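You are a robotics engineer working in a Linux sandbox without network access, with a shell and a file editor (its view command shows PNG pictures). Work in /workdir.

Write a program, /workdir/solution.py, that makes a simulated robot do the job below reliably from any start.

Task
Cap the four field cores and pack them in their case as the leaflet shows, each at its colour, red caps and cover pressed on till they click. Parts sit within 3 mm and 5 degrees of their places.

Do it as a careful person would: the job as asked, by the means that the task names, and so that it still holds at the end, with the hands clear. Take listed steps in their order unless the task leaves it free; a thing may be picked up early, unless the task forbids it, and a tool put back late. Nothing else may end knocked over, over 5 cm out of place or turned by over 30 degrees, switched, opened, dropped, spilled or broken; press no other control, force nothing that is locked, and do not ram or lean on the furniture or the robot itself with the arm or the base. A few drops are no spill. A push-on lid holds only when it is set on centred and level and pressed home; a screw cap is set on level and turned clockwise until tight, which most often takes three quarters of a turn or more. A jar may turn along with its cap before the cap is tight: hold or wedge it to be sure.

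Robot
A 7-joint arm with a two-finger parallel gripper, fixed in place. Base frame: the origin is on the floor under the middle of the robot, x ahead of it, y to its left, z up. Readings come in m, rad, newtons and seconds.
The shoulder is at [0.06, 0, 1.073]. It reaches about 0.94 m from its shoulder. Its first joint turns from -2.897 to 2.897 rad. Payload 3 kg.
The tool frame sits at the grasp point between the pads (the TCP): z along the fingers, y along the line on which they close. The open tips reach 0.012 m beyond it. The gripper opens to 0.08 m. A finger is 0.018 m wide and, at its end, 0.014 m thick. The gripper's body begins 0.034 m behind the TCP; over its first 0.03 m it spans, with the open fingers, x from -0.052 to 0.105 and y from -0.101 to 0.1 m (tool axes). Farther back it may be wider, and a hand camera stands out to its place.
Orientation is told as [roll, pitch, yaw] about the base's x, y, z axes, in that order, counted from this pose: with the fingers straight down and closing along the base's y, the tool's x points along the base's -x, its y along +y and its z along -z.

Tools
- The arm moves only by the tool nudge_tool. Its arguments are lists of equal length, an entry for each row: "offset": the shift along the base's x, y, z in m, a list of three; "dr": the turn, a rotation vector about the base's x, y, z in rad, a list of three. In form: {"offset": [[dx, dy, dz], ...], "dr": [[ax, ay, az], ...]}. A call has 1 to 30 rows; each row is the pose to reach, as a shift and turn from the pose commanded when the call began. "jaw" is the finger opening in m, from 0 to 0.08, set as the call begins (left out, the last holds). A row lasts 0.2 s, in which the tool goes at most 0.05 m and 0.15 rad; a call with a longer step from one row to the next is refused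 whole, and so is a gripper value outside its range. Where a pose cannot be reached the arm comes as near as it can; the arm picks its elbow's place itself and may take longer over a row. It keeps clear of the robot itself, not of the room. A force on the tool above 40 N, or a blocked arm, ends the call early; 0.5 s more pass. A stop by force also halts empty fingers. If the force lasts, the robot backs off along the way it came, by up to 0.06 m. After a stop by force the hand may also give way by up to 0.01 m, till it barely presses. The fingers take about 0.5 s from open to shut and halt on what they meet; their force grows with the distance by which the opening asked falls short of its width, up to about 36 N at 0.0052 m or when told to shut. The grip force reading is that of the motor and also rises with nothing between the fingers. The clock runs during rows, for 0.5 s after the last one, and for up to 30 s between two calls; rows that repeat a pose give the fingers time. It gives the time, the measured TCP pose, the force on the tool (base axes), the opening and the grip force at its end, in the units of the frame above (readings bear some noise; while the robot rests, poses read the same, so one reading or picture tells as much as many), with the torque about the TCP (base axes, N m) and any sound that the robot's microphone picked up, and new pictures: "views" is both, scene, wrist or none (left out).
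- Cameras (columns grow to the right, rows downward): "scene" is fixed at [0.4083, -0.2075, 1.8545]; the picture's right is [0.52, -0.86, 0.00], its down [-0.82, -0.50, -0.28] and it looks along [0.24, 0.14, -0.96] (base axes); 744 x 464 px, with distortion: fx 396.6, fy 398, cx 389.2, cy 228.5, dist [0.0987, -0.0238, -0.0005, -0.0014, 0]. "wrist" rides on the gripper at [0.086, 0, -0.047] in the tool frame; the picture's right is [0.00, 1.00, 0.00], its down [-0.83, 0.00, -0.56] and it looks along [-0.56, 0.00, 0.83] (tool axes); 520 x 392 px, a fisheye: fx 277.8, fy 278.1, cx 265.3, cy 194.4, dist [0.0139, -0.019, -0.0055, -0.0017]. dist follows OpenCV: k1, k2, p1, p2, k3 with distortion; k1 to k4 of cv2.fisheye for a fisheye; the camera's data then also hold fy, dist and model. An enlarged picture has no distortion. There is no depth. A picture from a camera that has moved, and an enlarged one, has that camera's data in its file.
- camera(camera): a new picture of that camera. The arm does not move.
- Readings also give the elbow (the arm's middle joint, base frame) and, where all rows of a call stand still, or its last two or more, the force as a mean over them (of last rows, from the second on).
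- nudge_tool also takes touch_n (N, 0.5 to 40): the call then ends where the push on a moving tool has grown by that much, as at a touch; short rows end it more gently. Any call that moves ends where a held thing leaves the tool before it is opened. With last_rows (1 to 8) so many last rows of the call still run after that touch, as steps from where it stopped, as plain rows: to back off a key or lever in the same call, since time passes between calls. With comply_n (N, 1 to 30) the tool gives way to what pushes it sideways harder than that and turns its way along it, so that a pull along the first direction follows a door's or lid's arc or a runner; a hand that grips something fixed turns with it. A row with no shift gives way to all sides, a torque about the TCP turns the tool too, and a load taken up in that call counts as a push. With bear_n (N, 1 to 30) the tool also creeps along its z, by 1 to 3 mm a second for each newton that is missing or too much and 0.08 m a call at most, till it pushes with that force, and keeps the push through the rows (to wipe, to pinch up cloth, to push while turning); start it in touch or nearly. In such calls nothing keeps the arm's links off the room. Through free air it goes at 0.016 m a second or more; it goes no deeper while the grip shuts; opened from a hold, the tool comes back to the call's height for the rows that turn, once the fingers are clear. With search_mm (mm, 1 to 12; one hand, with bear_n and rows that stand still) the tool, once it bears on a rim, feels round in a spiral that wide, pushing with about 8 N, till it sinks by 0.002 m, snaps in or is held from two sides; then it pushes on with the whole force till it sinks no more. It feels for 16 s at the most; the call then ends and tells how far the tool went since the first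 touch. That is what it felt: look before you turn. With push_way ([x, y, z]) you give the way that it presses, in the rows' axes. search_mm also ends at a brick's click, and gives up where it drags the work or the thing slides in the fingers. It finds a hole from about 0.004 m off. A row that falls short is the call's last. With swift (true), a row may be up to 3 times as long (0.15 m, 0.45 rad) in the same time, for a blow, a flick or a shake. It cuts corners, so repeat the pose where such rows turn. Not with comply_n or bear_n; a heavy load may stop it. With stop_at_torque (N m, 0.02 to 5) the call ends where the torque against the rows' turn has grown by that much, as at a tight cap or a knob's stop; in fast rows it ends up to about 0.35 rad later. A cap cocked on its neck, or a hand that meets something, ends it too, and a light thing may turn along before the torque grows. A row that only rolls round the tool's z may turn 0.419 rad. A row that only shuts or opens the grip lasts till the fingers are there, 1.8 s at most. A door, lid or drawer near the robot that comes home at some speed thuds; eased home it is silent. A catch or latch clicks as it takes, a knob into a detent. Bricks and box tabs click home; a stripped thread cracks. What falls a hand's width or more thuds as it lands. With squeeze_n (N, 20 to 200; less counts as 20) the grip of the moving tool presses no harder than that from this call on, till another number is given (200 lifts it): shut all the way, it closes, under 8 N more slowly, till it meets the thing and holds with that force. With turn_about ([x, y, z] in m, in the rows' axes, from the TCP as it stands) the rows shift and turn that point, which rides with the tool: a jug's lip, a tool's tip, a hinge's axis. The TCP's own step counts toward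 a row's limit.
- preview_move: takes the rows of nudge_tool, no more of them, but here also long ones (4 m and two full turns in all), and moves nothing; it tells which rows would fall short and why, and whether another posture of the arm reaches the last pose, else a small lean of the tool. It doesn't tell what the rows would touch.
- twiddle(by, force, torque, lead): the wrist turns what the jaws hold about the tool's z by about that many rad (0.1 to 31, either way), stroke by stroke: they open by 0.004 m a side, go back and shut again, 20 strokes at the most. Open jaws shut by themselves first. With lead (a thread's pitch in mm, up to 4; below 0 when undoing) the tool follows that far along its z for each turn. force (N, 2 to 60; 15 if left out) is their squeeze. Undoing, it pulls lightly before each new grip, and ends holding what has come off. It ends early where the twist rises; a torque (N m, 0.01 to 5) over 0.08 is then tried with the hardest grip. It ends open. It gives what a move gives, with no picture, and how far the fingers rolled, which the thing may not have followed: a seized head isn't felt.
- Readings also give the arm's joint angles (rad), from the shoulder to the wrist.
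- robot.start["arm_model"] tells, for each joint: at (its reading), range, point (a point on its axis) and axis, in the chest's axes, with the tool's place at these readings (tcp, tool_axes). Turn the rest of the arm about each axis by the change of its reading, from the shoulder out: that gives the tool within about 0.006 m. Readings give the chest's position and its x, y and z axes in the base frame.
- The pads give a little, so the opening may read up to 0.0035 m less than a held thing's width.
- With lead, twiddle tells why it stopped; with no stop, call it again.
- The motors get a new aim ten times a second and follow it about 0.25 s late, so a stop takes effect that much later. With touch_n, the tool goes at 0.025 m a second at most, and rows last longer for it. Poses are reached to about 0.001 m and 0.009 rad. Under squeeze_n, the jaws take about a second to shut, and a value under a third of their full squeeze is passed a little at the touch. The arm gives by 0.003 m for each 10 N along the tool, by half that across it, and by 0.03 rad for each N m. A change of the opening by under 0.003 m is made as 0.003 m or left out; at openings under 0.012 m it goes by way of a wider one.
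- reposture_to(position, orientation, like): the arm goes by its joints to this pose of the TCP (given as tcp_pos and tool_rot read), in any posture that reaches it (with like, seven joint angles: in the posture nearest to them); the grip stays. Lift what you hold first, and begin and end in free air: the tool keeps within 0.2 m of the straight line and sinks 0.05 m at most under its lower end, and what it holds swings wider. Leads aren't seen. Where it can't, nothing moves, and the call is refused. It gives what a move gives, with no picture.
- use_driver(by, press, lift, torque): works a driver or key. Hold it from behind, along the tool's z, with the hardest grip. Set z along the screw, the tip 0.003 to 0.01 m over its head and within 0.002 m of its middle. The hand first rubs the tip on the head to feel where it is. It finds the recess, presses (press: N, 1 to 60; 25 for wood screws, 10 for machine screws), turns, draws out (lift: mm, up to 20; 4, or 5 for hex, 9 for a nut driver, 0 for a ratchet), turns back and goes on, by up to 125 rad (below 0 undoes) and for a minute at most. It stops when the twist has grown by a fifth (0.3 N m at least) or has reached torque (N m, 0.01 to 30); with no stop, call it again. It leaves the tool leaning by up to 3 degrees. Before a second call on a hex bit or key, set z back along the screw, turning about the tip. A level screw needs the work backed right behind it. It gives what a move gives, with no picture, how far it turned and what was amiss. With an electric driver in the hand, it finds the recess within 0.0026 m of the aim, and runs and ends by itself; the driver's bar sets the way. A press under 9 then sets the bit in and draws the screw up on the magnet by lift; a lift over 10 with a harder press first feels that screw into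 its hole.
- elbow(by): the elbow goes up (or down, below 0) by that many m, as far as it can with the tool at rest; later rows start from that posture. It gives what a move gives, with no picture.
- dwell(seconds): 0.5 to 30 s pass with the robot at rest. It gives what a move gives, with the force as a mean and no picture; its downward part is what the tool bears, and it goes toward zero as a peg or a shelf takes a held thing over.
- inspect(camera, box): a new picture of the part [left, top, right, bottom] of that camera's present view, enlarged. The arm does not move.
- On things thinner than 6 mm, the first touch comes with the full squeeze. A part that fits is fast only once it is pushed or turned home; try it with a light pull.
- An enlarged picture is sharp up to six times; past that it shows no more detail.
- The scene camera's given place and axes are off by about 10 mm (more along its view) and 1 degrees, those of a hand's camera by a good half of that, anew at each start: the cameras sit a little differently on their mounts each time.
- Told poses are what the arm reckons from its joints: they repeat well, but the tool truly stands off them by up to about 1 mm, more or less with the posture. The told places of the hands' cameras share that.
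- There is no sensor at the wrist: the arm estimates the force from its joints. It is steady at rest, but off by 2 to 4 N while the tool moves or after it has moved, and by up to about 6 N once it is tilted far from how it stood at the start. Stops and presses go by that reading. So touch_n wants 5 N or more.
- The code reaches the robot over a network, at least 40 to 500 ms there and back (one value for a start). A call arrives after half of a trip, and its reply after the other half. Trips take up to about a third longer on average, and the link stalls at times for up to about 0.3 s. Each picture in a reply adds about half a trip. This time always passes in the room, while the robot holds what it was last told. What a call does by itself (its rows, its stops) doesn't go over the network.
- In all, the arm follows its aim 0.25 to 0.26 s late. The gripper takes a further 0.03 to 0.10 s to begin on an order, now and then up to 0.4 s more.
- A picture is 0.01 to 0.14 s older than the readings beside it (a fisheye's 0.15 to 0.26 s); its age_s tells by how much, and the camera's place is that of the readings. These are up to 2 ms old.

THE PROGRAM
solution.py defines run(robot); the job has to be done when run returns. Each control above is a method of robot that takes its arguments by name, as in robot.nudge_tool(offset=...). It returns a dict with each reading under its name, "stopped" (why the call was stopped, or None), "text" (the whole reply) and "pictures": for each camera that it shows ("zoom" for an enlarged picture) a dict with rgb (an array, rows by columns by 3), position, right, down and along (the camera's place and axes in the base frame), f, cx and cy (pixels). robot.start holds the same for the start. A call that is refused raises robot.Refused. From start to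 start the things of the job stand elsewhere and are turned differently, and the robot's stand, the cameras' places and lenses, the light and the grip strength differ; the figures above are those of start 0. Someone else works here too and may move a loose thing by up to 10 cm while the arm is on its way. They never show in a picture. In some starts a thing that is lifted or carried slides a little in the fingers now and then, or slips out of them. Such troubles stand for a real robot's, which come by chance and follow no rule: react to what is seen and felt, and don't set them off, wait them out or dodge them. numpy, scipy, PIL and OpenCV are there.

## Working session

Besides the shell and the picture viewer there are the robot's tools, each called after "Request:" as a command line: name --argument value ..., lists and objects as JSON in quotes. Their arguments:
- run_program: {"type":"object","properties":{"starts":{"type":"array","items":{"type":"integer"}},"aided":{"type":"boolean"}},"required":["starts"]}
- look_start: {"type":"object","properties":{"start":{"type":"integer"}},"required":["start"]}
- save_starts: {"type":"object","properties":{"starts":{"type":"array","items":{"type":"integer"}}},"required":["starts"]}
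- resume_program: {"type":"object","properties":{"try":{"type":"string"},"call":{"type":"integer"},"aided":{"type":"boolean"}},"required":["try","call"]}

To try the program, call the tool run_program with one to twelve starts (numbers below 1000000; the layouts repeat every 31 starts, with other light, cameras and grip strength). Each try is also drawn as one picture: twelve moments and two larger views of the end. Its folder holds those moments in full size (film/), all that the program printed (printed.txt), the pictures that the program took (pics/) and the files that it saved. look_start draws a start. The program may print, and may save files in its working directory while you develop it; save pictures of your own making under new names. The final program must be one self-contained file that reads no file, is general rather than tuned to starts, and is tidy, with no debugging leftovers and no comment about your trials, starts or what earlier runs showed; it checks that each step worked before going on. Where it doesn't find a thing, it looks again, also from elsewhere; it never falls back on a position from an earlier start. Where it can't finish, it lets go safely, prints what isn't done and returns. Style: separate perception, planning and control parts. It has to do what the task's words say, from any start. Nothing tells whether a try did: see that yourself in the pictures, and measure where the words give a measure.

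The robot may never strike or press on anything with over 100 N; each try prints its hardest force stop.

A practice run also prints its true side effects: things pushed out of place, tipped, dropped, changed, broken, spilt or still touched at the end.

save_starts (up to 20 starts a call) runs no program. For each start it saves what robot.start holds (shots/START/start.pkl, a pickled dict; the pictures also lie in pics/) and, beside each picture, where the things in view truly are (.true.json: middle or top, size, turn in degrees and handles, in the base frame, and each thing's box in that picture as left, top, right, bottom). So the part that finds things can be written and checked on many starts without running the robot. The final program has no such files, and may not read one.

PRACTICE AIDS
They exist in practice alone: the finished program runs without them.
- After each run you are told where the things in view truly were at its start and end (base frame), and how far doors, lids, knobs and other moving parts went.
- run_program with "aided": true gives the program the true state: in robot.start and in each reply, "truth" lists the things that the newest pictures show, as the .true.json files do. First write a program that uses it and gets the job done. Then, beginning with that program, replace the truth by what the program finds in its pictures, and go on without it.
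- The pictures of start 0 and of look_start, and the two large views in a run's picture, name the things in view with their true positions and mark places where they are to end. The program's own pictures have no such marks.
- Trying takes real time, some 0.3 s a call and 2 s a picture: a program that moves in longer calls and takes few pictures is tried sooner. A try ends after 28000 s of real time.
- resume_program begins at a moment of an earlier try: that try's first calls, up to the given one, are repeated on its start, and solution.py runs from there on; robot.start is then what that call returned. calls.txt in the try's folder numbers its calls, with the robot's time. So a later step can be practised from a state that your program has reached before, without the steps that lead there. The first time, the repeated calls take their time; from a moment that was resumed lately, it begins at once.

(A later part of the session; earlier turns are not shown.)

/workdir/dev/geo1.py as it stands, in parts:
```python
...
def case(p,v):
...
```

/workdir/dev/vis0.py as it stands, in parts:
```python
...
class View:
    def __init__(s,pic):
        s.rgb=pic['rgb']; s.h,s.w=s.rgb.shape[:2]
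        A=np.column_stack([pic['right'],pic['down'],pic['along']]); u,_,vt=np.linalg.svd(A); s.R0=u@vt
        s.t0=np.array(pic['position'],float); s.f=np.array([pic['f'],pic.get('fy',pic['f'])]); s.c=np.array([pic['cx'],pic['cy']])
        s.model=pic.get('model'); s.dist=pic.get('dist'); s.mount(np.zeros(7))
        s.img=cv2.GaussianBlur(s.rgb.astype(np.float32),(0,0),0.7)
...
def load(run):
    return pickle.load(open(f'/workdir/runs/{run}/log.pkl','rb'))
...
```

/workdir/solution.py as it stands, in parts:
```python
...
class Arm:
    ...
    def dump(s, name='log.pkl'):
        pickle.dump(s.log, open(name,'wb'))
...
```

View /tmp/m.png

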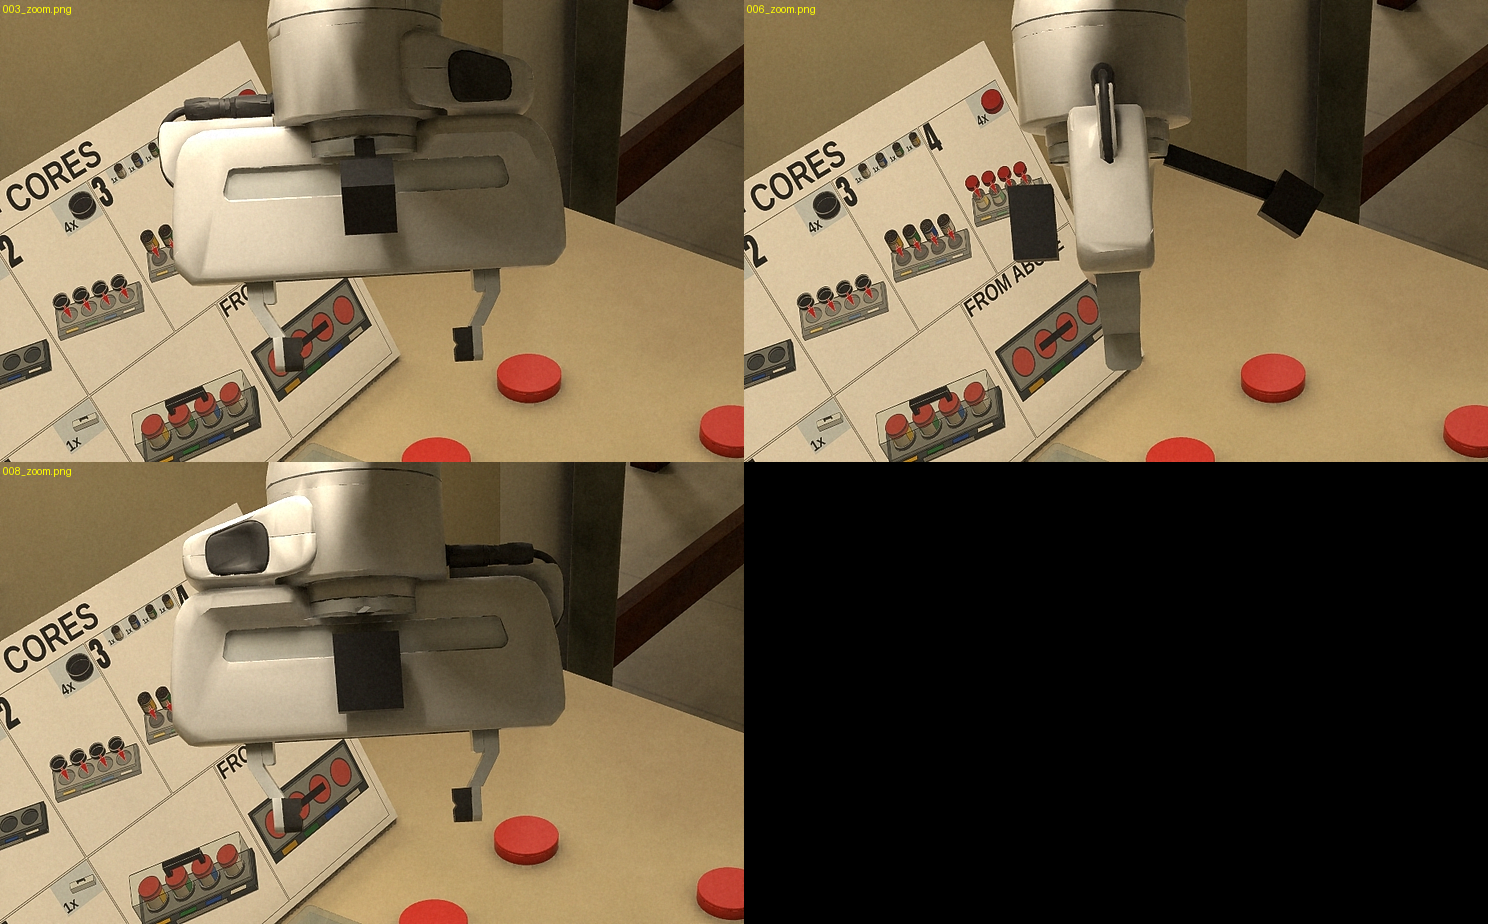

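```bash
mkdir -p /workdir/src; cd /workdir/src; cat > a_head.py <<'EOF'
"""Cap four field cores and pack them in their case.

The leaflet's order is kept: foot caps into the wells, each core into the foot cap at its
colour (label to the front), red caps pressed on, the cover pressed on.

Parts of this file: measures, perception, planning, control, and the job that joins them.
Lengths are in metres, angles in radians, forces in newtons.
"""
import itertools
from dataclasses import dataclass, field

import cv2
import numpy as np
from scipy.ndimage import maximum_filter, uniform_filter1d
from scipy.optimize import linear_sum_assignment

# ======================================================================================
# Measures
# ======================================================================================

# The case. Its frame: origin in the middle of the deck, x along the row, y to the back.
DECK_HEIGHT = 0.024
DECK_HALF = (0.157, 0.043)
BASE_X, BASE_Y, BASE_TOP = 0.1672, (-0.0654, 0.0535), -0.0078
WELLS = (np.arange(4) - 1.5) * 0.076
WELL_MOUTH, WELL_BORE, WELL_CHAMFER, WELL_DEPTH = 0.031, 0.03025, 0.0012, 0.008
TAG_HALF, TAG_Y = 0.0241, (-0.0641, -0.0509)

# The cover. Its frame: origin in the middle of the handle's bar, x along the bar.
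BAR_HALF = (0.054, 0.008, 0.007)
LEG_HALF, LEG_X = (0.007, 0.008, 0.008), 0.047
HANDLE_BEVEL = 0.002
SHELL_HALF = (0.162, 0.048, 0.0315)
BAR_HEIGHT = 0.086

# The leaflet. Its frame: origin in the middle of its lower edge, y to the back.
LEAFLET_HALF_WIDTH, LEAFLET_HEIGHT, LEAFLET_LEAN, LEAFLET_DEPTH = 0.21, 0.265, 0.135, 0.195


@dataclass(frozen=True)
class Kind:
    """A sort of part. A round part's frame lies in its middle, z along its axis."""
    name: str
    radius: float       # half the width between the pads
    half: float         # from its frame down to its underside
    seat: float         # height of its underside over the deck, once in place
    rim: float          # height over the deck of the rim that it has to pass
    grip: float         # height of the TCP over its underside
    squeeze: float
    snaps: bool = False


FOOT = Kind("foot cap", 0.0294, 0.0083, -0.008, 0.0, 0.0185, 24)
CORE = Kind("core", 0.0265, 0.025, -0.005, 0.009, 0.038, 36)
CAP = Kind("red cap", 0.0294, 0.0063, 0.037, 0.045, 0.0145, 30, True)
COVER = Kind("cover", 0.008, BAR_HEIGHT, -0.008, 0.0, BAR_HEIGHT - 0.002, 36, True)
CORE_BORE = 0.0249
COLOURS = ("yellow", "green", "blue", "white")

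# The robot. Hand boxes are (lowest corner, highest corner) in the tool frame.
SHOULDER = np.array([0.06, 0.0, 1.073])
ARM_SPAN, WRIST_DROP, WRIST_OFFSET = 0.7194, 0.207, 0.088
ROLL_RANGE = (-1.9, 3.45)
JAW_OPEN, FINGER_TIP = 0.08, 0.012
CAMERA_AT, CAMERA_ALONG = np.array([0.086, 0, -0.047]), np.array([-0.56, 0, 0.83])
HAND_BOXES = (((-0.022, -0.103, -0.06), (0.022, 0.103, -0.034)),
              ((-0.032, -0.103, -0.16), (0.032, 0.103, -0.06)),
              ((-0.052, -0.02, -0.09), (-0.02, 0.02, -0.038)),
              ((0.02, -0.018, -0.1), (0.108, 0.018, -0.04)),
              ((-0.06, -0.06, -0.3), (0.06, 0.06, -0.11)))
DOWN = np.diag([-1.0, 1.0, -1.0])
X, Y, Z = np.eye(3)


def finger_boxes(jaw):
    """The boxes that hold the two fingers at an opening."""
    steps = ((0.0, 0.014, -0.008, FINGER_TIP), (0.004, 0.02, -0.018, -0.008),
             (0.006, 0.027, -0.034, -0.018))
    return [((-0.0095, min(s * (jaw / 2 + a), s * (jaw / 2 + b)), z0),
             (0.0095, max(s * (jaw / 2 + a), s * (jaw / 2 + b)), z1))
            for s in (-1, 1) for a, b, z0, z1 in steps]


class Setback(Exception):
    """A step did not work; it may work at another try."""


class Stuck(Exception):
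    """The job cannot go on."""


# ======================================================================================
# Geometry
# ======================================================================================

def unit(v):
    return v / (np.linalg.norm(v, axis=-1, keepdims=True) + 1e-12)


def wrap(angle):
    return (angle + np.pi) % (2 * np.pi) - np.pi


def heading(angle):
    return np.stack([np.cos(angle), np.sin(angle), np.zeros_like(angle, float)], -1)


def turn(vector):
    """The rotation matrices of rotation vectors."""
    vector = np.asarray(vector, float)
    angle = np.linalg.norm(vector, axis=-1)[..., None, None]
    k = np.cross(np.eye(3), unit(vector)[..., None, :])
    return np.eye(3) + np.sin(angle) * k + (1 - np.cos(angle)) * k @ k


def turn_vector(matrix):
    return cv2.Rodrigues(np.ascontiguousarray(matrix))[0].ravel()


def swing(a, b):
    """The rotation vector of the shortest turn from direction a to direction b."""
    axis = np.cross(a, b)
    if np.linalg.norm(axis) < 1e-9:
        return np.zeros(3) if a @ b > 0 else np.pi * unit(np.cross(a, X if abs(a[0]) < 0.9 else Y))
    return unit(axis) * np.arctan2(np.linalg.norm(axis), a @ b)


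def grid(*axes):
    return np.stack(np.meshgrid(*axes, indexing="ij"), -1).reshape(-1, len(axes))


def spread(limit, step):
    """Values from -limit to limit, zero among them."""
    n = int(round(limit / step))
    return np.arange(-n, n + 1) * step


@dataclass
class Pose:
    """A place and axes (as columns); both may hold a stack of poses."""
    p: np.ndarray
    axes: np.ndarray = field(default_factory=lambda: np.eye(3))

    @staticmethod
    def level(p, yaw):
        return Pose(np.asarray(p, float), turn(np.multiply.outer(yaw, Z)))

    def __matmul__(self, other):
        return Pose(self.p + (self.axes @ other.p[..., None])[..., 0], self.axes @ other.axes)

    def __getitem__(self, i):
        return Pose(self.p[i], self.axes[i])

    def inverse(self):
        return Pose(-self.p @ self.axes, self.axes.T)

    def out(self, points):
        """Points of this frame, told in the outer frame."""
        points = np.asarray(points, float)
        origin = self.p[..., None, :] if self.p.ndim > 1 else self.p
        return points @ np.swapaxes(self.axes, -1, -2) + origin

    def into(self, points):
        return (points - self.p) @ self.axes

    def moved(self, step):
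        """This pose shifted and turned along its own axes by (x, y, z, rx, ry, rz)."""
        return self @ Pose(step[..., :3], turn(step[..., 3:]))

    @property
    def yaw(self):
        return np.arctan2(self.axes[1, 0], self.axes[0, 0])

    @property
    def tilt(self):
        return np.arccos(np.clip(self.axes[2, 2], -1, 1))


def box_points(low, high, step):
    """Points on the faces of a box."""
    points = grid(*[np.linspace(a, b, int(np.ceil((b - a) / step)) + 1) for a, b in zip(low, high)])
    return points[(np.isclose(points, low) | np.isclose(points, high)).any(1)]


def round_points(kind):
    """Points on the side of a round part."""
    ring = kind.radius * heading(np.linspace(0, 2 * np.pi, 20, endpoint=False))
    return np.concatenate([ring + z * Z for z in (-kind.half, 0, kind.half)])


EOF
cat > b_view.py <<'EOF'
# ======================================================================================
# Perception: pictures, and fitting a shape's edges to them
# ======================================================================================

class View:
    """One picture with its camera. The mount is the error of the camera's told pose."""

    def __init__(self, picture, mount):
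        self.rgb = picture["rgb"]
        self.size = np.array(self.rgb.shape[1::-1])
        u, _, vt = np.linalg.svd(np.column_stack([picture[k] for k in ("right", "down", "along")]))
        self.told = Pose(np.array(picture["position"], float), u @ vt)
        self.focal = np.array([picture["f"], picture.get("fy", picture["f"])])
        self.centre = np.array([picture["cx"], picture["cy"]])
        self.model, self.dist = picture.get("model"), picture.get("dist")
        self.smooth = cv2.GaussianBlur(self.rgb.astype(np.float32), (0, 0), 0.8)
        self.clear = np.zeros(self.rgb.shape[:2], np.uint8)
        self.clear[3:-3, 3:-3] = 1
        self.layers = {}
        self.set_mount(mount)

    def set_mount(self, mount):
        self.camera = self.told.moved(mount)

    def project(self, points):
        q = self.camera.into(points)
        if self.model == "fisheye":
            r = np.hypot(q[..., 0], q[..., 1]) + 1e-12
            angle = np.minimum(np.arctan2(r, q[..., 2]), 1.3)
            bent = angle * np.polyval([*self.dist[3::-1], 1], angle ** 2)
            xy = q[..., :2] * (bent / r)[..., None]
        else:
            xy = np.clip(q[..., :2] / np.maximum(q[..., 2:], 1e-4), -2, 2)
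            if self.model:
                k1, k2, _, _, k3 = self.dist
                xy = xy * np.polyval([k3, k2, k1, 1], np.minimum((xy ** 2).sum(-1), 2))[..., None]
        return xy * self.focal + self.centre

    def layer(self, name):
        """The picture in terms that depend little on the light."""
        if name not in self.layers:
            red, green, blue = np.moveaxis(self.smooth + 4, 2, 0)
            self.layers[name] = {
                "light": lambda: np.log((red + green + blue) / 3 + 25),
                "value": lambda: np.log(self.smooth.max(2) + 25),
                "blue": lambda: np.log(blue + 25),
                "unred": lambda: 2 * (green - red) / (green + red + 8),
                "colour": lambda: np.log(self.smooth + 25),
            }[name]()
        return self.layers[name]

    @staticmethod
    def read(image, pixels, how=cv2.INTER_LINEAR):
        flat = pixels.reshape(-1, 2).astype(np.float32)
        maps = np.pad(flat, ((0, -len(flat) % 1024), (0, 0))).reshape(-1, 1024, 2)
        values = cv2.remap(image, maps, None, how).reshape(-1, *image.shape[2:])[:len(flat)]
        return values.reshape(pixels.shape[:-1] + image.shape[2:])

    def shows(self, pixels, mask=None):
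        return self.read(self.clear if mask is None else mask, pixels, cv2.INTER_NEAREST) > 0

    def without(self, bodies):
        """The mask of clear pixels, less those that convex bodies (point sets) cover."""
        mask = self.clear.copy()
        for points in bodies:
            ahead = points[self.camera.into(points)[:, 2] > 0.005]
            if len(ahead) > 2:
                hull = cv2.convexHull(np.round(self.project(ahead)).astype(np.int32))
                cv2.fillConvexPoly(mask, hull, 0)
                cv2.polylines(mask, [hull], True, 0, 7)
        return mask

    def pixel_size(self, point):
        return np.linalg.norm(point - self.camera.p, axis=-1) / self.focal[0]


@dataclass
class Edges:
    """Points on a shape's edges in its own frame. The layer grows along `outward`; on the
    layer "colour" it may change either way."""
    layer: str
    points: np.ndarray
    along: np.ndarray
    outward: np.ndarray
    valid: np.ndarray


def join(parts):
    """One set of edges for each layer."""
    joined = []
    for layer in dict.fromkeys(e.layer for e in parts):
        same = [e for e in parts if e.layer == layer]
        joined.append(Edges(layer, *[np.concatenate([getattr(e, k) for e in same], -2)
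                                     for k in ("points", "along", "outward")],
                            np.concatenate([e.valid for e in same], -1)))
    return joined


def edges(layer, eye, points, along, outward, valid=True):
    """Edges with all arrays brought to one shape, for one eye or a stack of eyes."""
    arrays = np.broadcast_arrays(points, along, outward, eye[..., None, :])[:3]
    return Edges(layer, *arrays, np.broadcast_to(valid, arrays[0].shape[:-1]))


def stretch(a, b, count):
    """Points evenly between two ends, and their direction."""
    a, b = np.asarray(a, float), np.asarray(b, float)
    return a + (np.arange(count)[:, None] + 1) / (count + 1) * (b - a), unit(b - a)


def rectangle(xs, ys, z, counts):
    """The sides of a level rectangle: points, direction, outward."""
    for y, outward in zip(ys, (-Y, Y)):
        yield *stretch((xs[0], y, z), (xs[1], y, z), counts[0]), outward
    for x, outward in zip(xs, (-X, X)):
        yield *stretch((x, ys[0], z), (x, ys[1], z), counts[1]), outward


def case_shape(eye):
    parts = [edges("light", eye, p, t, -n) for p, t, n in
             rectangle((-DECK_HALF[0], DECK_HALF[0]), (-DECK_HALF[1], DECK_HALF[1]), 0, (48, 16))]
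    ring = heading(np.linspace(0, 2 * np.pi, 40, endpoint=False))
    for x in WELLS:
        facing = (ring * unit((eye[..., None, :] - x * X - WELL_MOUTH * ring) * (X + Y))).sum(-1)
        along = np.cross(Z, ring)
        parts.append(edges("light", eye, x * X + WELL_MOUTH * ring, along, ring, facing > 0.3))
        parts.append(edges("light", eye, x * X + WELL_BORE * ring - WELL_CHAMFER * Z, along, ring,
                           facing < -0.3))
        for p, t, n in rectangle((x - TAG_HALF, x + TAG_HALF), TAG_Y, BASE_TOP, (8, 4)):
            over_deck = p[:, 1] - BASE_TOP * (eye[..., 1:2] - p[:, 1]) / (eye[..., 2:] - BASE_TOP)
            parts.append(edges("light", eye, p, t, -n, over_deck < -DECK_HALF[1] - 0.002))
    return join(parts)


def round_shape(kind):
    """The outline of a round part as an eye sees it; for a core also the rim round its soil."""
    layer = {FOOT: "light", CAP: "unred", CORE: "colour"}[kind]
    steps = np.linspace(-1, 1, 42)[1:-1]

    def shape(eye):
        bearing = np.arctan2(eye[..., 1:2], eye[..., :1])
        away = np.hypot(eye[..., :1], eye[..., 1:2])
        graze = np.arccos(np.minimum(kind.radius / (away + 1e-9), 1))
        parts = []
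        for end in (1, -1):
            face_seen = end * eye[..., 2:] > kind.half
            ring = heading(np.where(face_seen, bearing + np.pi + steps * (np.pi - graze),
                                    bearing + steps * graze))
            outward = np.where(face_seen[..., None], ring, unit(ring + end * Z))
            parts.append(edges(layer, eye, kind.radius * ring + end * kind.half * Z,
                               np.cross(Z, ring), outward, face_seen | (graze > 0.5)))
            side = heading(bearing + end * graze)
            heights = np.linspace(-1, 1, int(kind.half / 0.002) + 2)[1:-1, None] * kind.half * Z
            parts.append(edges(layer, eye, kind.radius * side + heights, Z, side, graze > 0.5))
        if kind is CORE:
            ring = heading(np.linspace(0, 2 * np.pi, 100, endpoint=False))
            parts[0].valid = np.zeros_like(parts[0].valid)
            parts.append(edges("blue", eye, CORE_BORE * ring + kind.half * Z, np.cross(Z, ring), ring,
                               eye[..., 2:] > kind.half + 0.1 * away))
        return join(parts)

    return shape


def crosses_box(points, eye, centre, half):
    """Whether the lines through an eye and points pass through a box."""
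    ray = eye - points
    ray = np.where(abs(ray) < 1e-9, 1e-9, ray)
    a, b = (centre - half - points) / ray, (centre + half - points) / ray
    return np.minimum(a, b).max(-1) < np.maximum(a, b).min(-1)


def handle_shape(eye):
    """The outline of the cover's handle: a bar on two legs, all with rounded edges."""
    leg_z = -BAR_HALF[2] - LEG_HALF[2]
    boxes = [(np.zeros(3), np.array(BAR_HALF))]
    boxes += [(np.array([x, 0, leg_z]), np.array(LEG_HALF)) for x in (-LEG_X, LEG_X)]
    parts, eyes = [], eye[..., None, :]
    for centre, half in boxes:
        inner = half - HANDLE_BEVEL
        for k, s1, s2 in itertools.product(range(3), (-1, 1), (-1, 1)):
            along, n1, n2 = np.eye(3)[k], s1 * np.eye(3)[k - 1], s2 * np.eye(3)[k - 2]
            middle = centre + (n1 + n2) * inner
            points, _ = stretch(middle - along * inner, middle + along * inner,
                                30 if inner[k] > 0.02 else 5)
            outward = unit(np.cross(along, eyes - points))
            outward = outward * np.sign(outward @ (n1 + n2))[..., None]
            valid = (outward @ n1 > -0.02) & (outward @ n2 > -0.02)
            points = points + HANDLE_BEVEL * outward
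            for other, other_half in boxes:
                if other is not centre:
                    valid = valid & ~crosses_box(points + 0.001 * outward, eyes, other, other_half)
            parts.append(edges("light", eye, points, along, outward, valid))
    return join(parts)


def leaflet_shape(eye):
    """The sides and the top of the leaflet."""
    top = np.array([0, LEAFLET_LEAN, LEAFLET_HEIGHT])
    side = LEAFLET_HALF_WIDTH * X
    return join([edges("blue", eye, *stretch(s * side, s * side + top, 16), -s * X) for s in (-1, 1)]
                + [edges("blue", eye, *stretch(top - side, top + side, 16), -unit(top))])


def shape_of(kind):
    return handle_shape if kind is COVER else round_shape(kind)


def edge_normals(view, points, along, outward):
    """Where edge points lie in a picture, and the outward direction there."""
    pixels = view.project(points)
    normals = unit(view.project(points + 1e-4 * along) - pixels)[..., ::-1] * (1, -1)
    side = ((view.project(points + 1e-4 * outward) - pixels) * normals).sum(-1, keepdims=True)
    return pixels, normals * np.sign(side)


def contrast(views, shape, poses, gap, thin=1, full=0.4):
    """For each of a stack of poses, how clearly the pictures show the shape's edges, to within
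    a gap: 0 for not at all, 1 for all over."""
    total, count = np.zeros(len(poses.p)), np.zeros(len(poses.p))
    for view, start in itertools.product(views, range(0, len(poses.p), 1000)):
        some = slice(start, start + 1000)
        batch = poses[some]
        eye = ((view.camera.p - batch.p)[:, None] @ batch.axes)[:, 0]
        for e in shape(eye):
            used = np.flatnonzero(e.valid.any(0))[::thin]
            if not len(used):
                continue
            points, across = e.points[:, used], gap * e.outward[:, used]
            inner, outer = (view.project(batch.out(points + s * across)) for s in (-1, 1))
            step = view.read(view.layer(e.layer), outer) - view.read(view.layer(e.layer), inner)
            if e.layer == "colour":
                step = abs(step).max(-1)
            seen = e.valid[:, used] & view.shows(inner) & view.shows(outer)
            total[some] += (np.clip(step / full, -1, 1) * seen).sum(1)
            count[some] += seen.sum(1)
    return total / np.maximum(count, max(0.6 * count.max(), 1))


def find_edges(view, shape, pose, reach, mask):
    """Search across each edge point for the edge in the picture. Gives the points, their pull
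    (pixels for each metre of shift), the edge's offset in pixels and whether there was one."""
    found = []
    span = max(2.0, reach / view.pixel_size(pose.p))
    offsets = spread(span + 1, 0.5)
    for e in shape(pose.into(view.camera.p)):
        points = pose.out(e.points[e.valid])
        pixels, normals = edge_normals(view, points, e.along[e.valid] @ pose.axes.T,
                                       e.outward[e.valid] @ pose.axes.T)
        seen = view.shows(pixels + 2 * normals, mask) & view.shows(pixels - 2 * normals, mask)
        if not seen.any():
            continue
        points, pixels, normals = points[seen], pixels[seen], normals[seen]
        line = pixels[:, None] + offsets[:, None] * normals[:, None]
        profile = view.read(view.layer(e.layer), line)
        slope = profile[:, 2:] - profile[:, :-2]
        if e.layer == "colour":
            slope = np.linalg.norm(slope, axis=-1) / 2
        slope = slope * view.shows(line[:, 1:-1], mask)
        a, b, c = slope[:, :-2], slope[:, 1:-1], slope[:, 2:]
        merit = b * ((b >= a) & (b >= c)) * np.exp(-0.5 * (offsets[2:-2] / span) ** 2)
        k, i = merit.argmax(1), np.arange(len(points))
        a, b, c = a[i, k], b[i, k], c[i, k]
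        offset = offsets[2:-2][k] + 0.25 * (a - c) / np.minimum(a - 2 * b + c, -1e-6)
        pull = np.stack([((view.project(points + 1e-5 * d) - pixels) * normals).sum(1) / 1e-5
                         for d in np.eye(3)], 1)
        found.append((points, pull, offset, (merit[i, k] > 0) & (b > 0.02)))
    return [np.concatenate(x) for x in zip(*found)] if found else None


@dataclass
class Fit:
    pose: Pose
    support: float      # share of the edge points in view that lie on an edge
    count: int          # edge points in view
    mount: np.ndarray


def fit_edges(views, shape, pose, leeway, reaches, hidden=(), mount=None, prior=None):
    """Move a shape till its edges lie on those in the pictures. The leeway tells how far each
    of its six freedoms may be off the prior (by default the first pose); a reach is how far a
    round searches. With a mount, the camera's mount is fitted as well."""
    prior = prior or pose
    masks = [view.without(hidden) for view in views]
    stiffness = 1 / (np.array([*leeway, *[0.01] * 3, *[0.02] * 3]) + 1e-7) ** 2
    n = 6 if mount is None else 12
    support, count = 0.0, 0
    for reach in reaches:
        rows, offsets, near, count = [], [], [], 0
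        for view, mask in zip(views, masks):
            found = find_edges(view, shape, pose, reach, mask)
            if found is None:
                continue
            count += len(found[0])
            points, pull, offset = (x[found[3]] for x in found[:3])
            rows.append(np.hstack([
                pull @ pose.axes, np.cross(points - pose.p, pull) @ pose.axes,
                -pull @ view.camera.axes, -np.cross(points - view.camera.p, pull) @ view.camera.axes]))
            offsets.append(offset)
            near.append(np.full(len(offset), max(0.8, 0.0005 / view.pixel_size(pose.p))))
        if sum(map(len, offsets)) < 12:
            return Fit(pose, 0.0, count, mount)
        rows, offsets = np.vstack(rows)[:, :n], np.concatenate(offsets)
        off = prior.inverse() @ pose
        off = np.concatenate([off.p, turn_vector(off.axes), np.zeros(6) if mount is None else mount])
        step = np.zeros(n)
        for _ in range(10):
            miss = offsets - rows @ step
            weight = 1 / (1 + (miss / max(0.3, 1.2 * np.median(abs(miss)))) ** 2) ** 2
            step = np.linalg.solve(rows.T @ (rows * weight[:, None]) + np.diag(stiffness[:n]),
                                   rows.T @ (weight * offsets) - (stiffness * off)[:n])
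        support = (abs(offsets - rows @ step) < np.concatenate(near)).sum() / count
        pose = pose.moved(step[:6])
        if mount is not None:
            mount = mount + step[6:]
            for view in views:
                view.set_mount(mount)
    return Fit(pose, support, count, mount)


EOF
cat > c_case.py <<'EOF'
# ======================================================================================
# Perception: the case
# ======================================================================================

def case_template(step):
    """How bright and how grey the case is, seen from above."""
    x, y = np.meshgrid(spread(0.18, step), spread(0.078, step))
    bright, grey = np.full(x.shape, 0.5), np.zeros(x.shape)
    base = (abs(x) < BASE_X) & (y > BASE_Y[0]) & (y < BASE_Y[1])
    bright[base], grey[base] = -0.3, 0.5
    bright[(abs(x) < DECK_HALF[0]) & (abs(y) < DECK_HALF[1])] = 0.4
    for well in WELLS:
        bright[np.hypot(x - well, y) < WELL_MOUTH] = -0.1
        bright[(abs(x - well) < TAG_HALF) & (y > TAG_Y[0]) & (y < TAG_Y[1])] = 0.4
    return cv2.GaussianBlur(np.dstack([bright, grey]).astype(np.float32), (0, 0), 0.8)


def find_case(view):
    """The case's pose from one picture, or None. The height of the deck is searched too."""
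    step, count = 0.004, 150
    template = case_template(step)
    red, _, blue = np.moveaxis(view.smooth + 4, 2, 0)
    image = np.dstack([view.layer("value"), np.clip(np.log(blue / red), -0.8, 0.3)])
    offsets = np.stack(np.meshgrid(*[spread(count * step, step)] * 2), -1) @ np.eye(2, 3)
    sight = view.camera.axes[:, 2]
    guesses = []
    for height in np.arange(0.66, 0.87, 0.025):
        middle = view.camera.p + sight * (height - view.camera.p[2]) / sight[2]
        pixels = view.project(middle + offsets)
        plan, seen = view.read(image, pixels), view.shows(pixels)
        plan[~seen] = plan[seen].mean(0)
        best = (-1.0, None)
        for yaw in np.radians(np.arange(0, 180, 5)):
            warp = cv2.getRotationMatrix2D((count, count), np.degrees(yaw), 1)
            turned = cv2.warpAffine(plan, warp, plan.shape[:2], borderMode=cv2.BORDER_REPLICATE)
            turned += np.indices(plan.shape).sum(0) % 2 * np.float32(0.05)
            for flip, pattern in ((0, template), (np.pi, template[::-1, ::-1].copy())):
                _, score, _, at = cv2.minMaxLoc(cv2.matchTemplate(turned, pattern, cv2.TM_CCOEFF_NORMED))
                if score > best[0]:
                    xy = (np.add(at, np.array(template.shape[1::-1]) // 2) - count) * step
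                    best = (score, Pose.level(Pose.level(middle, yaw).out([*xy, 0]), yaw + flip))
        guesses.append(best)
    fits = [fit_edges([view], case_shape, pose, (0.02, 0.02, 0.03, 0.01, 0.01, 0.1),
                      (0.008, 0.006, 0.004, 0.003, 0.002, 0.002))
            for _, pose in sorted(guesses, key=lambda g: -g[0])[:3]]
    best = max(fits, key=lambda f: f.support * min(f.count, 300))
    return Pose.level(best.pose.p, best.pose.yaw) if best.support > 0.6 and best.count > 250 else None


EOF
cd ..; cat > build.sh <<'EOF'
#!/bin/bash
cd /workdir; cat src/[a-y]_*.py > sol.py
EOF
chmod +x build.sh; ./build.sh
cat > t1.py <<'EOF'
from sol import *
import pickle,json,time
for s in range(0,24):
    d=pickle.load(open(f'shots/{s}/start.pkl','rb'))
    t=[x for c in ('scene','wrist') for x in json.load(open(f'shots/{s}/pics/000_{c}.true.json'))['things'] if x['name']=='core case'][:1]
    v=View(d['pictures']['wrist'],np.zeros(6)); t0=time.time()
    c=find_case(v)
    print(s,None if c is None else (c.out([0,-.006,-.012]).round(3),round(np.degrees(c.yaw),1)),[(x['centre'],x['yaw']) for x in t],round(time.time()-t0,1))
EOF
python3 t1.py
```

```text
Still running in the background as job /tmp/bash_jobs.1000/c5d5600984e0 (pid 1537).
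```

```bash
cd /workdir; kill -- -$(cat /tmp/bash_jobs.1000/c5d5600984e0/pid); cat /tmp/bash_jobs.1000/c5d5600984e0/stdout; cat > /tmp/p.py <<'EOF'
import cv2,numpy as np,time
a=np.random.rand(301,301,2).astype(np.float32); t=np.random.rand(41,91,2).astype(np.float32)
for th in (2,1):
  cv2.setNumThreads(th)
  t0=time.time()
  for i in range(10): cv2.matchTemplate(a,t,cv2.TM_CCOEFF_NORMED)
  print((time.time()-t0)/10)
  t0=time.time()
  for i in range(10): cv2.matchTemplate(a[...,0].copy(),t[...,0].copy(),cv2.TM_CCOEFF_NORMED)
  print((time.time()-t0)/10)
EOF
python3 /tmp/p.py; uptime
```

```text
0 None [([0.649, -0.02, 0.752], -90.0)] 25.0
1 None [([0.438, 0.339, 0.752], -45.0)] 24.5
2 None [] 24.1
3 None [] 24.2
4 None [([0.508, 0.409, 0.752], -45.0)] 25.2
5 (array([0.408, 0.437, 0.752]), np.float64(-45.4)) [([0.402, 0.445, 0.752], -45.0)] 24.5
6 (array([0.473, 0.449, 0.759]), np.float64(-45.0)) [([0.473, 0.445, 0.752], -45.0)] 23.9
7 None [] 23.8
8 (array([0.427, 0.331, 0.761]), np.float64(-45.4)) [([0.438, 0.339, 0.752], -45.0)] 23.8
9 (array([0.496, 0.339, 0.755]), np.float64(-44.9)) [([0.508, 0.339, 0.752], -45.0)] 23.9
10 (array([0.436, 0.407, 0.752]), np.float64(-45.3)) [([0.438, 0.409, 0.752], -45.0)] 24.0
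11 None [] 23.9
12 (array([0.473, 0.447, 0.757]), np.float64(-44.3)) [([0.473, 0.445, 0.752], -45.0)] 24.3
13 None [([0.473, 0.374, 0.752], -45.0)] 24.6
14 None [([0.473, 0.374, 0.752], -45.0)] 23.9
15 (array([0.405, 0.439, 0.747]), np.float64(-45.2)) [([0.402, 0.445, 0.752], -45.0)] 24.3
16 (array([0.497, 0.405, 0.764]), np.float64(-44.6)) [([0.508, 0.409, 0.752], -45.0)] 24.2
17 None [([0.438, 0.409, 0.752], -45.0)] 24.3
18 None [([0.367, 0.409, 0.752], -45.0)] 25.5
19 (array([0.554, 0.026, 0.755]), np.float64(-89.7)) [([0.549, 0.03, 0.752], -90.0)] 24.9
20 (array([0.474, 0.377, 0.746]), np.float64(-45.0)) [([0.473, 0.374, 0.752], -45.0)] 24.1
21 (array([0.438, 0.333, 0.758]), np.float64(-44.7)) [] 23.7
22 (array([0.533, 0.3  , 0.758]), np.float64(-45.3)) [([0.544, 0.303, 0.752], -45.0)] 24.3
23 None [] 24.0
0.03803796768188476
0.0030688047409057617
0.035011792182922365
0.0025830745697021486
 09:14:54 up 36 min,  0 users,  load average: 0.90, 0.87, 0.50bash: kill: (-1537) - No such process
```

```bash
cd /workdir/src; python3 - <<'EOF'
s=open('c_case.py').read()
a=s.index('def find_case'); 
s=s[:a]+'''def find_case(view):
    """The case's pose from one picture, or None. The height of the deck is searched too."""
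    step, count = 0.005, 110
    template = case_template(step)
    red, _, blue = np.moveaxis(view.smooth + 4, 2, 0)
    image = np.dstack([view.layer("value"), np.clip(np.log(blue / red), -0.8, 0.3)])
    offsets = np.stack(np.meshgrid(*[spread(count * step, step)] * 2), -1) @ np.eye(2, 3)
    dither = np.float32(0.05) * (np.indices(offsets.shape[:2]).sum(0) % 2)
    sight = view.camera.axes[:, 2]
    guesses = []
    for height in np.arange(0.67, 0.87, 0.03):
        middle = view.camera.p + sight * (height - view.camera.p[2]) / sight[2]
        pixels = view.project(middle + offsets)
        plan, seen = view.read(image, pixels), view.shows(pixels)
        plan[~seen] = plan[seen].mean(0)
        best = (-np.inf, None)
        for yaw in np.radians(np.arange(0, 360, 5)):
            warp = cv2.getRotationMatrix2D((count, count), np.degrees(yaw), 1)
            turned = cv2.warpAffine(plan, warp, plan.shape[:2], borderMode=cv2.BORDER_REPLICATE)
            match = sum(cv2.matchTemplate(turned[..., c] + dither, template[..., c].copy(),
                                          cv2.TM_CCOEFF_NORMED) for c in (0, 1))
            _, score, _, at = cv2.minMaxLoc(match)
            if score > best[0]:
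                xy = (np.add(at, np.array(template.shape[1::-1]) // 2) - count) * step
                best = (score, Pose.level(Pose.level(middle, yaw).out([*xy, 0]), yaw))
        guesses.append(best)
    fits = [fit_edges([view], case_shape, pose, (0.02, 0.02, 0.03, 0.01, 0.01, 0.1),
                      (0.008, 0.006, 0.004, 0.003, 0.002, 0.002))
            for _, pose in sorted(guesses, key=lambda g: -g[0])[:3]]
    best = max(fits, key=lambda f: f.support * min(f.count, 300))
    return Pose.level(best.pose.p, best.pose.yaw) if best.support > 0.6 and best.count > 250 else None


'''
open('c_case.py','w').write(s)
EOF
cat > g_stance.py <<'EOF'
# ======================================================================================
# Planning: stances of the hand
# A stance is (x, y, z, lean about x, lean about y, yaw). Its yaw is not wrapped, so that
# the straight way between two stances never passes the end of the last joint.
# ======================================================================================

def make_stance(p, yaw, pitch=0.0):
    """A stance; with a pitch above zero the fingers point toward the camera's side."""
    p, yaw, pitch = np.asarray(p, float), np.asarray(yaw, float), np.asarray(pitch, float)
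    columns = np.broadcast_arrays(p[..., 0], p[..., 1], p[..., 2],
                                  -pitch * np.sin(yaw), pitch * np.cos(yaw), yaw)
    return np.stack(columns, -1)


def shifted(stance, shift):
    return stance + np.concatenate([shift, np.zeros_like(shift)], -1)


def hand_pose(stance):
    lean = stance[..., 3:] * (1, 1, 0)
    return Pose(stance[..., :3], turn(lean) @ turn(stance[..., 5:] * Z) @ DOWN)


def stance_of(hand, near_yaw):
    lean = swing(-Z, hand.axes[:, 2])
    yaw = Pose(hand.p, turn(-lean) @ hand.axes @ DOWN).yaw
    return np.array([*hand.p, *lean[:2], near_yaw + wrap(yaw - near_yaw)])


def bearing_of(p):
    return np.arctan2(p[..., 1] - SHOULDER[1], p[..., 0] - SHOULDER[0])


def range_of(p):
    return np.hypot(p[..., 0] - SHOULDER[0], p[..., 1] - SHOULDER[1])


def slack(stance):
    """How much farther the arm could stretch at a stance; far below zero past the last joint."""
    hand = hand_pose(stance)
    along = hand.axes[..., 2]
    to_flange = hand.p - WRIST_DROP * along - SHOULDER
    axial = (to_flange * along).sum(-1)
    across = np.sqrt(np.maximum((to_flange ** 2).sum(-1) - axial ** 2, 0))
    roll = stance[..., 5] - bearing_of(hand.p)
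    usable = (roll >= ROLL_RANGE[0]) & (roll <= ROLL_RANGE[1]) & (range_of(hand.p) > 0.27)
    return np.where(usable, ARM_SPAN - np.hypot(axial, across - WRIST_OFFSET), -1.0)


def viewing_stance(target, yaw, distance, pitch=0.0):
    """The stance from which the hand camera looks straight at a point."""
    axes = hand_pose(make_stance(np.zeros(3), yaw, pitch)).axes
    return make_stance(target - axes @ (CAMERA_AT + distance * CAMERA_ALONG), yaw, pitch)


EOF
cat > m_arm.py <<'EOF'
# ======================================================================================
# Control
# ======================================================================================

class Arm:
    """Moves the hand, takes its pictures and keeps its last readings."""

    def __init__(self, robot):
        self.robot = robot
        self.mount = np.zeros(6)
        self.sounds = []
        self.stance = np.zeros(6)
        self.note(robot.start, 0.0)

    def note(self, reply, near_yaw):
        roll, pitch, yaw = reply["tool_rot"]
        self.hand = Pose(np.array(reply["tcp_pos"], float),
                         turn(yaw * Z) @ turn(pitch * Y) @ turn(roll * X) @ DOWN)
        self.stance = stance_of(self.hand, near_yaw)
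        self.width = reply["width"]
        self.force = np.array(reply.get("mean force") or reply["wrist_force"], float)
        self.listen(reply)

    def listen(self, reply):
        if reply.get("heard"):
            self.sounds.append(str(reply["heard"]))

    def send(self, stances, **options):
        """One call through these stances, counted from where the hand stands. True if it ran
        to its end."""
        hands = hand_pose(np.asarray(stances))
        reply = self.robot.nudge_tool(
            offset=(hands.p - self.hand.p).tolist(),
            dr=[turn_vector(axes @ self.hand.axes.T).tolist() for axes in hands.axes], **options)
        self.note(reply, (self.stance[5] + stances[-1][5]) / 2)
        return not reply["stopped"]

    def go(self, goal, step=0.045, rest=1, **options):
        """Go straight to a stance, easing in and out. True unless something stopped the hand."""
        change = goal - self.stance
        rows = int(np.ceil(1.5 * max(np.linalg.norm(change[:3]) / step,
                                     (abs(change[5]) + np.hypot(*change[3:5])) / 0.14, 0.1)))
        t = np.minimum(np.arange(1, rows + rest + 1) / rows, 1)
        way = self.stance + (t * t * (3 - 2 * t))[:, None] * change
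        size = 30 if abs(change[5]) < 2.7 else 20
        return all(self.send(part, **options) for part in np.array_split(way, -(-len(way) // size)))

    def look(self, box=None):
        """A picture from the hand camera, whole or a part enlarged, with the fingers masked."""
        if box is None:
            reply = self.robot.camera(camera="wrist")
        else:
            reply = self.robot.inspect(camera="wrist", box=[int(v) for v in box])
        self.listen(reply)
        view = View(reply["pictures"]["wrist" if box is None else "zoom"], self.mount)
        view.clear = view.without([self.hand.out(box_points(np.subtract(low, 0.002), np.add(high, 0.002), 0.01))
                                   for low, high in finger_boxes(self.width)])
        return view


EOF
cd ..; ./build.sh; cat sol.py > solution.py; cat >> solution.py <<'EOF'
import pickle,time
class Spy:
    def __init__(s,r): s.r=r; s.start=r.start; s.Refused=r.Refused; s.log=[]
    def __getattr__(s,k):
        def f(**kw):
            x=getattr(s.r,k)(**kw)
            if x.get('pictures'): s.log.append(dict(pic=list(x['pictures'].values())[0],hand=(s.arm.hand.p,s.arm.hand.axes),width=s.arm.width))
            return x
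        return f
def run(robot):
    spy=Spy(robot); arm=Arm(spy); spy.arm=arm
    b=bearing_of(arm.hand.p)
    arm.go(shifted(arm.stance,(1.12-arm.stance[2])*Z))
    for d in (0,-.6,.6):
        arm.go(make_stance(np.array([.06,0,1.15])+.45*heading(b+d),b+d,.15),rest=2)
        case=find_case(arm.look())
        print(d,case and (case.p.round(4),np.degrees(case.yaw)))
        if case: break
    back=case.yaw+np.pi/2
    for x,y,yaw,d,pitch in [(-.36,.06,.2,.42,.3),(0,.16,0,.45,.2),(.36,.06,-.2,.42,.3)]:
        arm.go(viewing_stance(case.out([x,y,0]),back+yaw,d,pitch),rest=2); arm.look()
    for x,y,yaw,d,pitch in [(.04,0,-1.2,.27,0),(-.1,0,0,.27,0),(.1,0,0,.25,0.2),(-.03,0,1.57,.2,0),(0,0.04,1.57,.3,.3),(0,0,3.0,.27,0.3)]:
        s=viewing_stance(case.out([x,y,0]),back+yaw,d,pitch); print(s.round(2),slack(s).round(3))
        arm.go(s,rest=2); arm.look(); arm.look([100,35,430,355])
    pickle.dump(spy.log,open('log.pkl','wb'))
EOF
```

```text
(no output)
```

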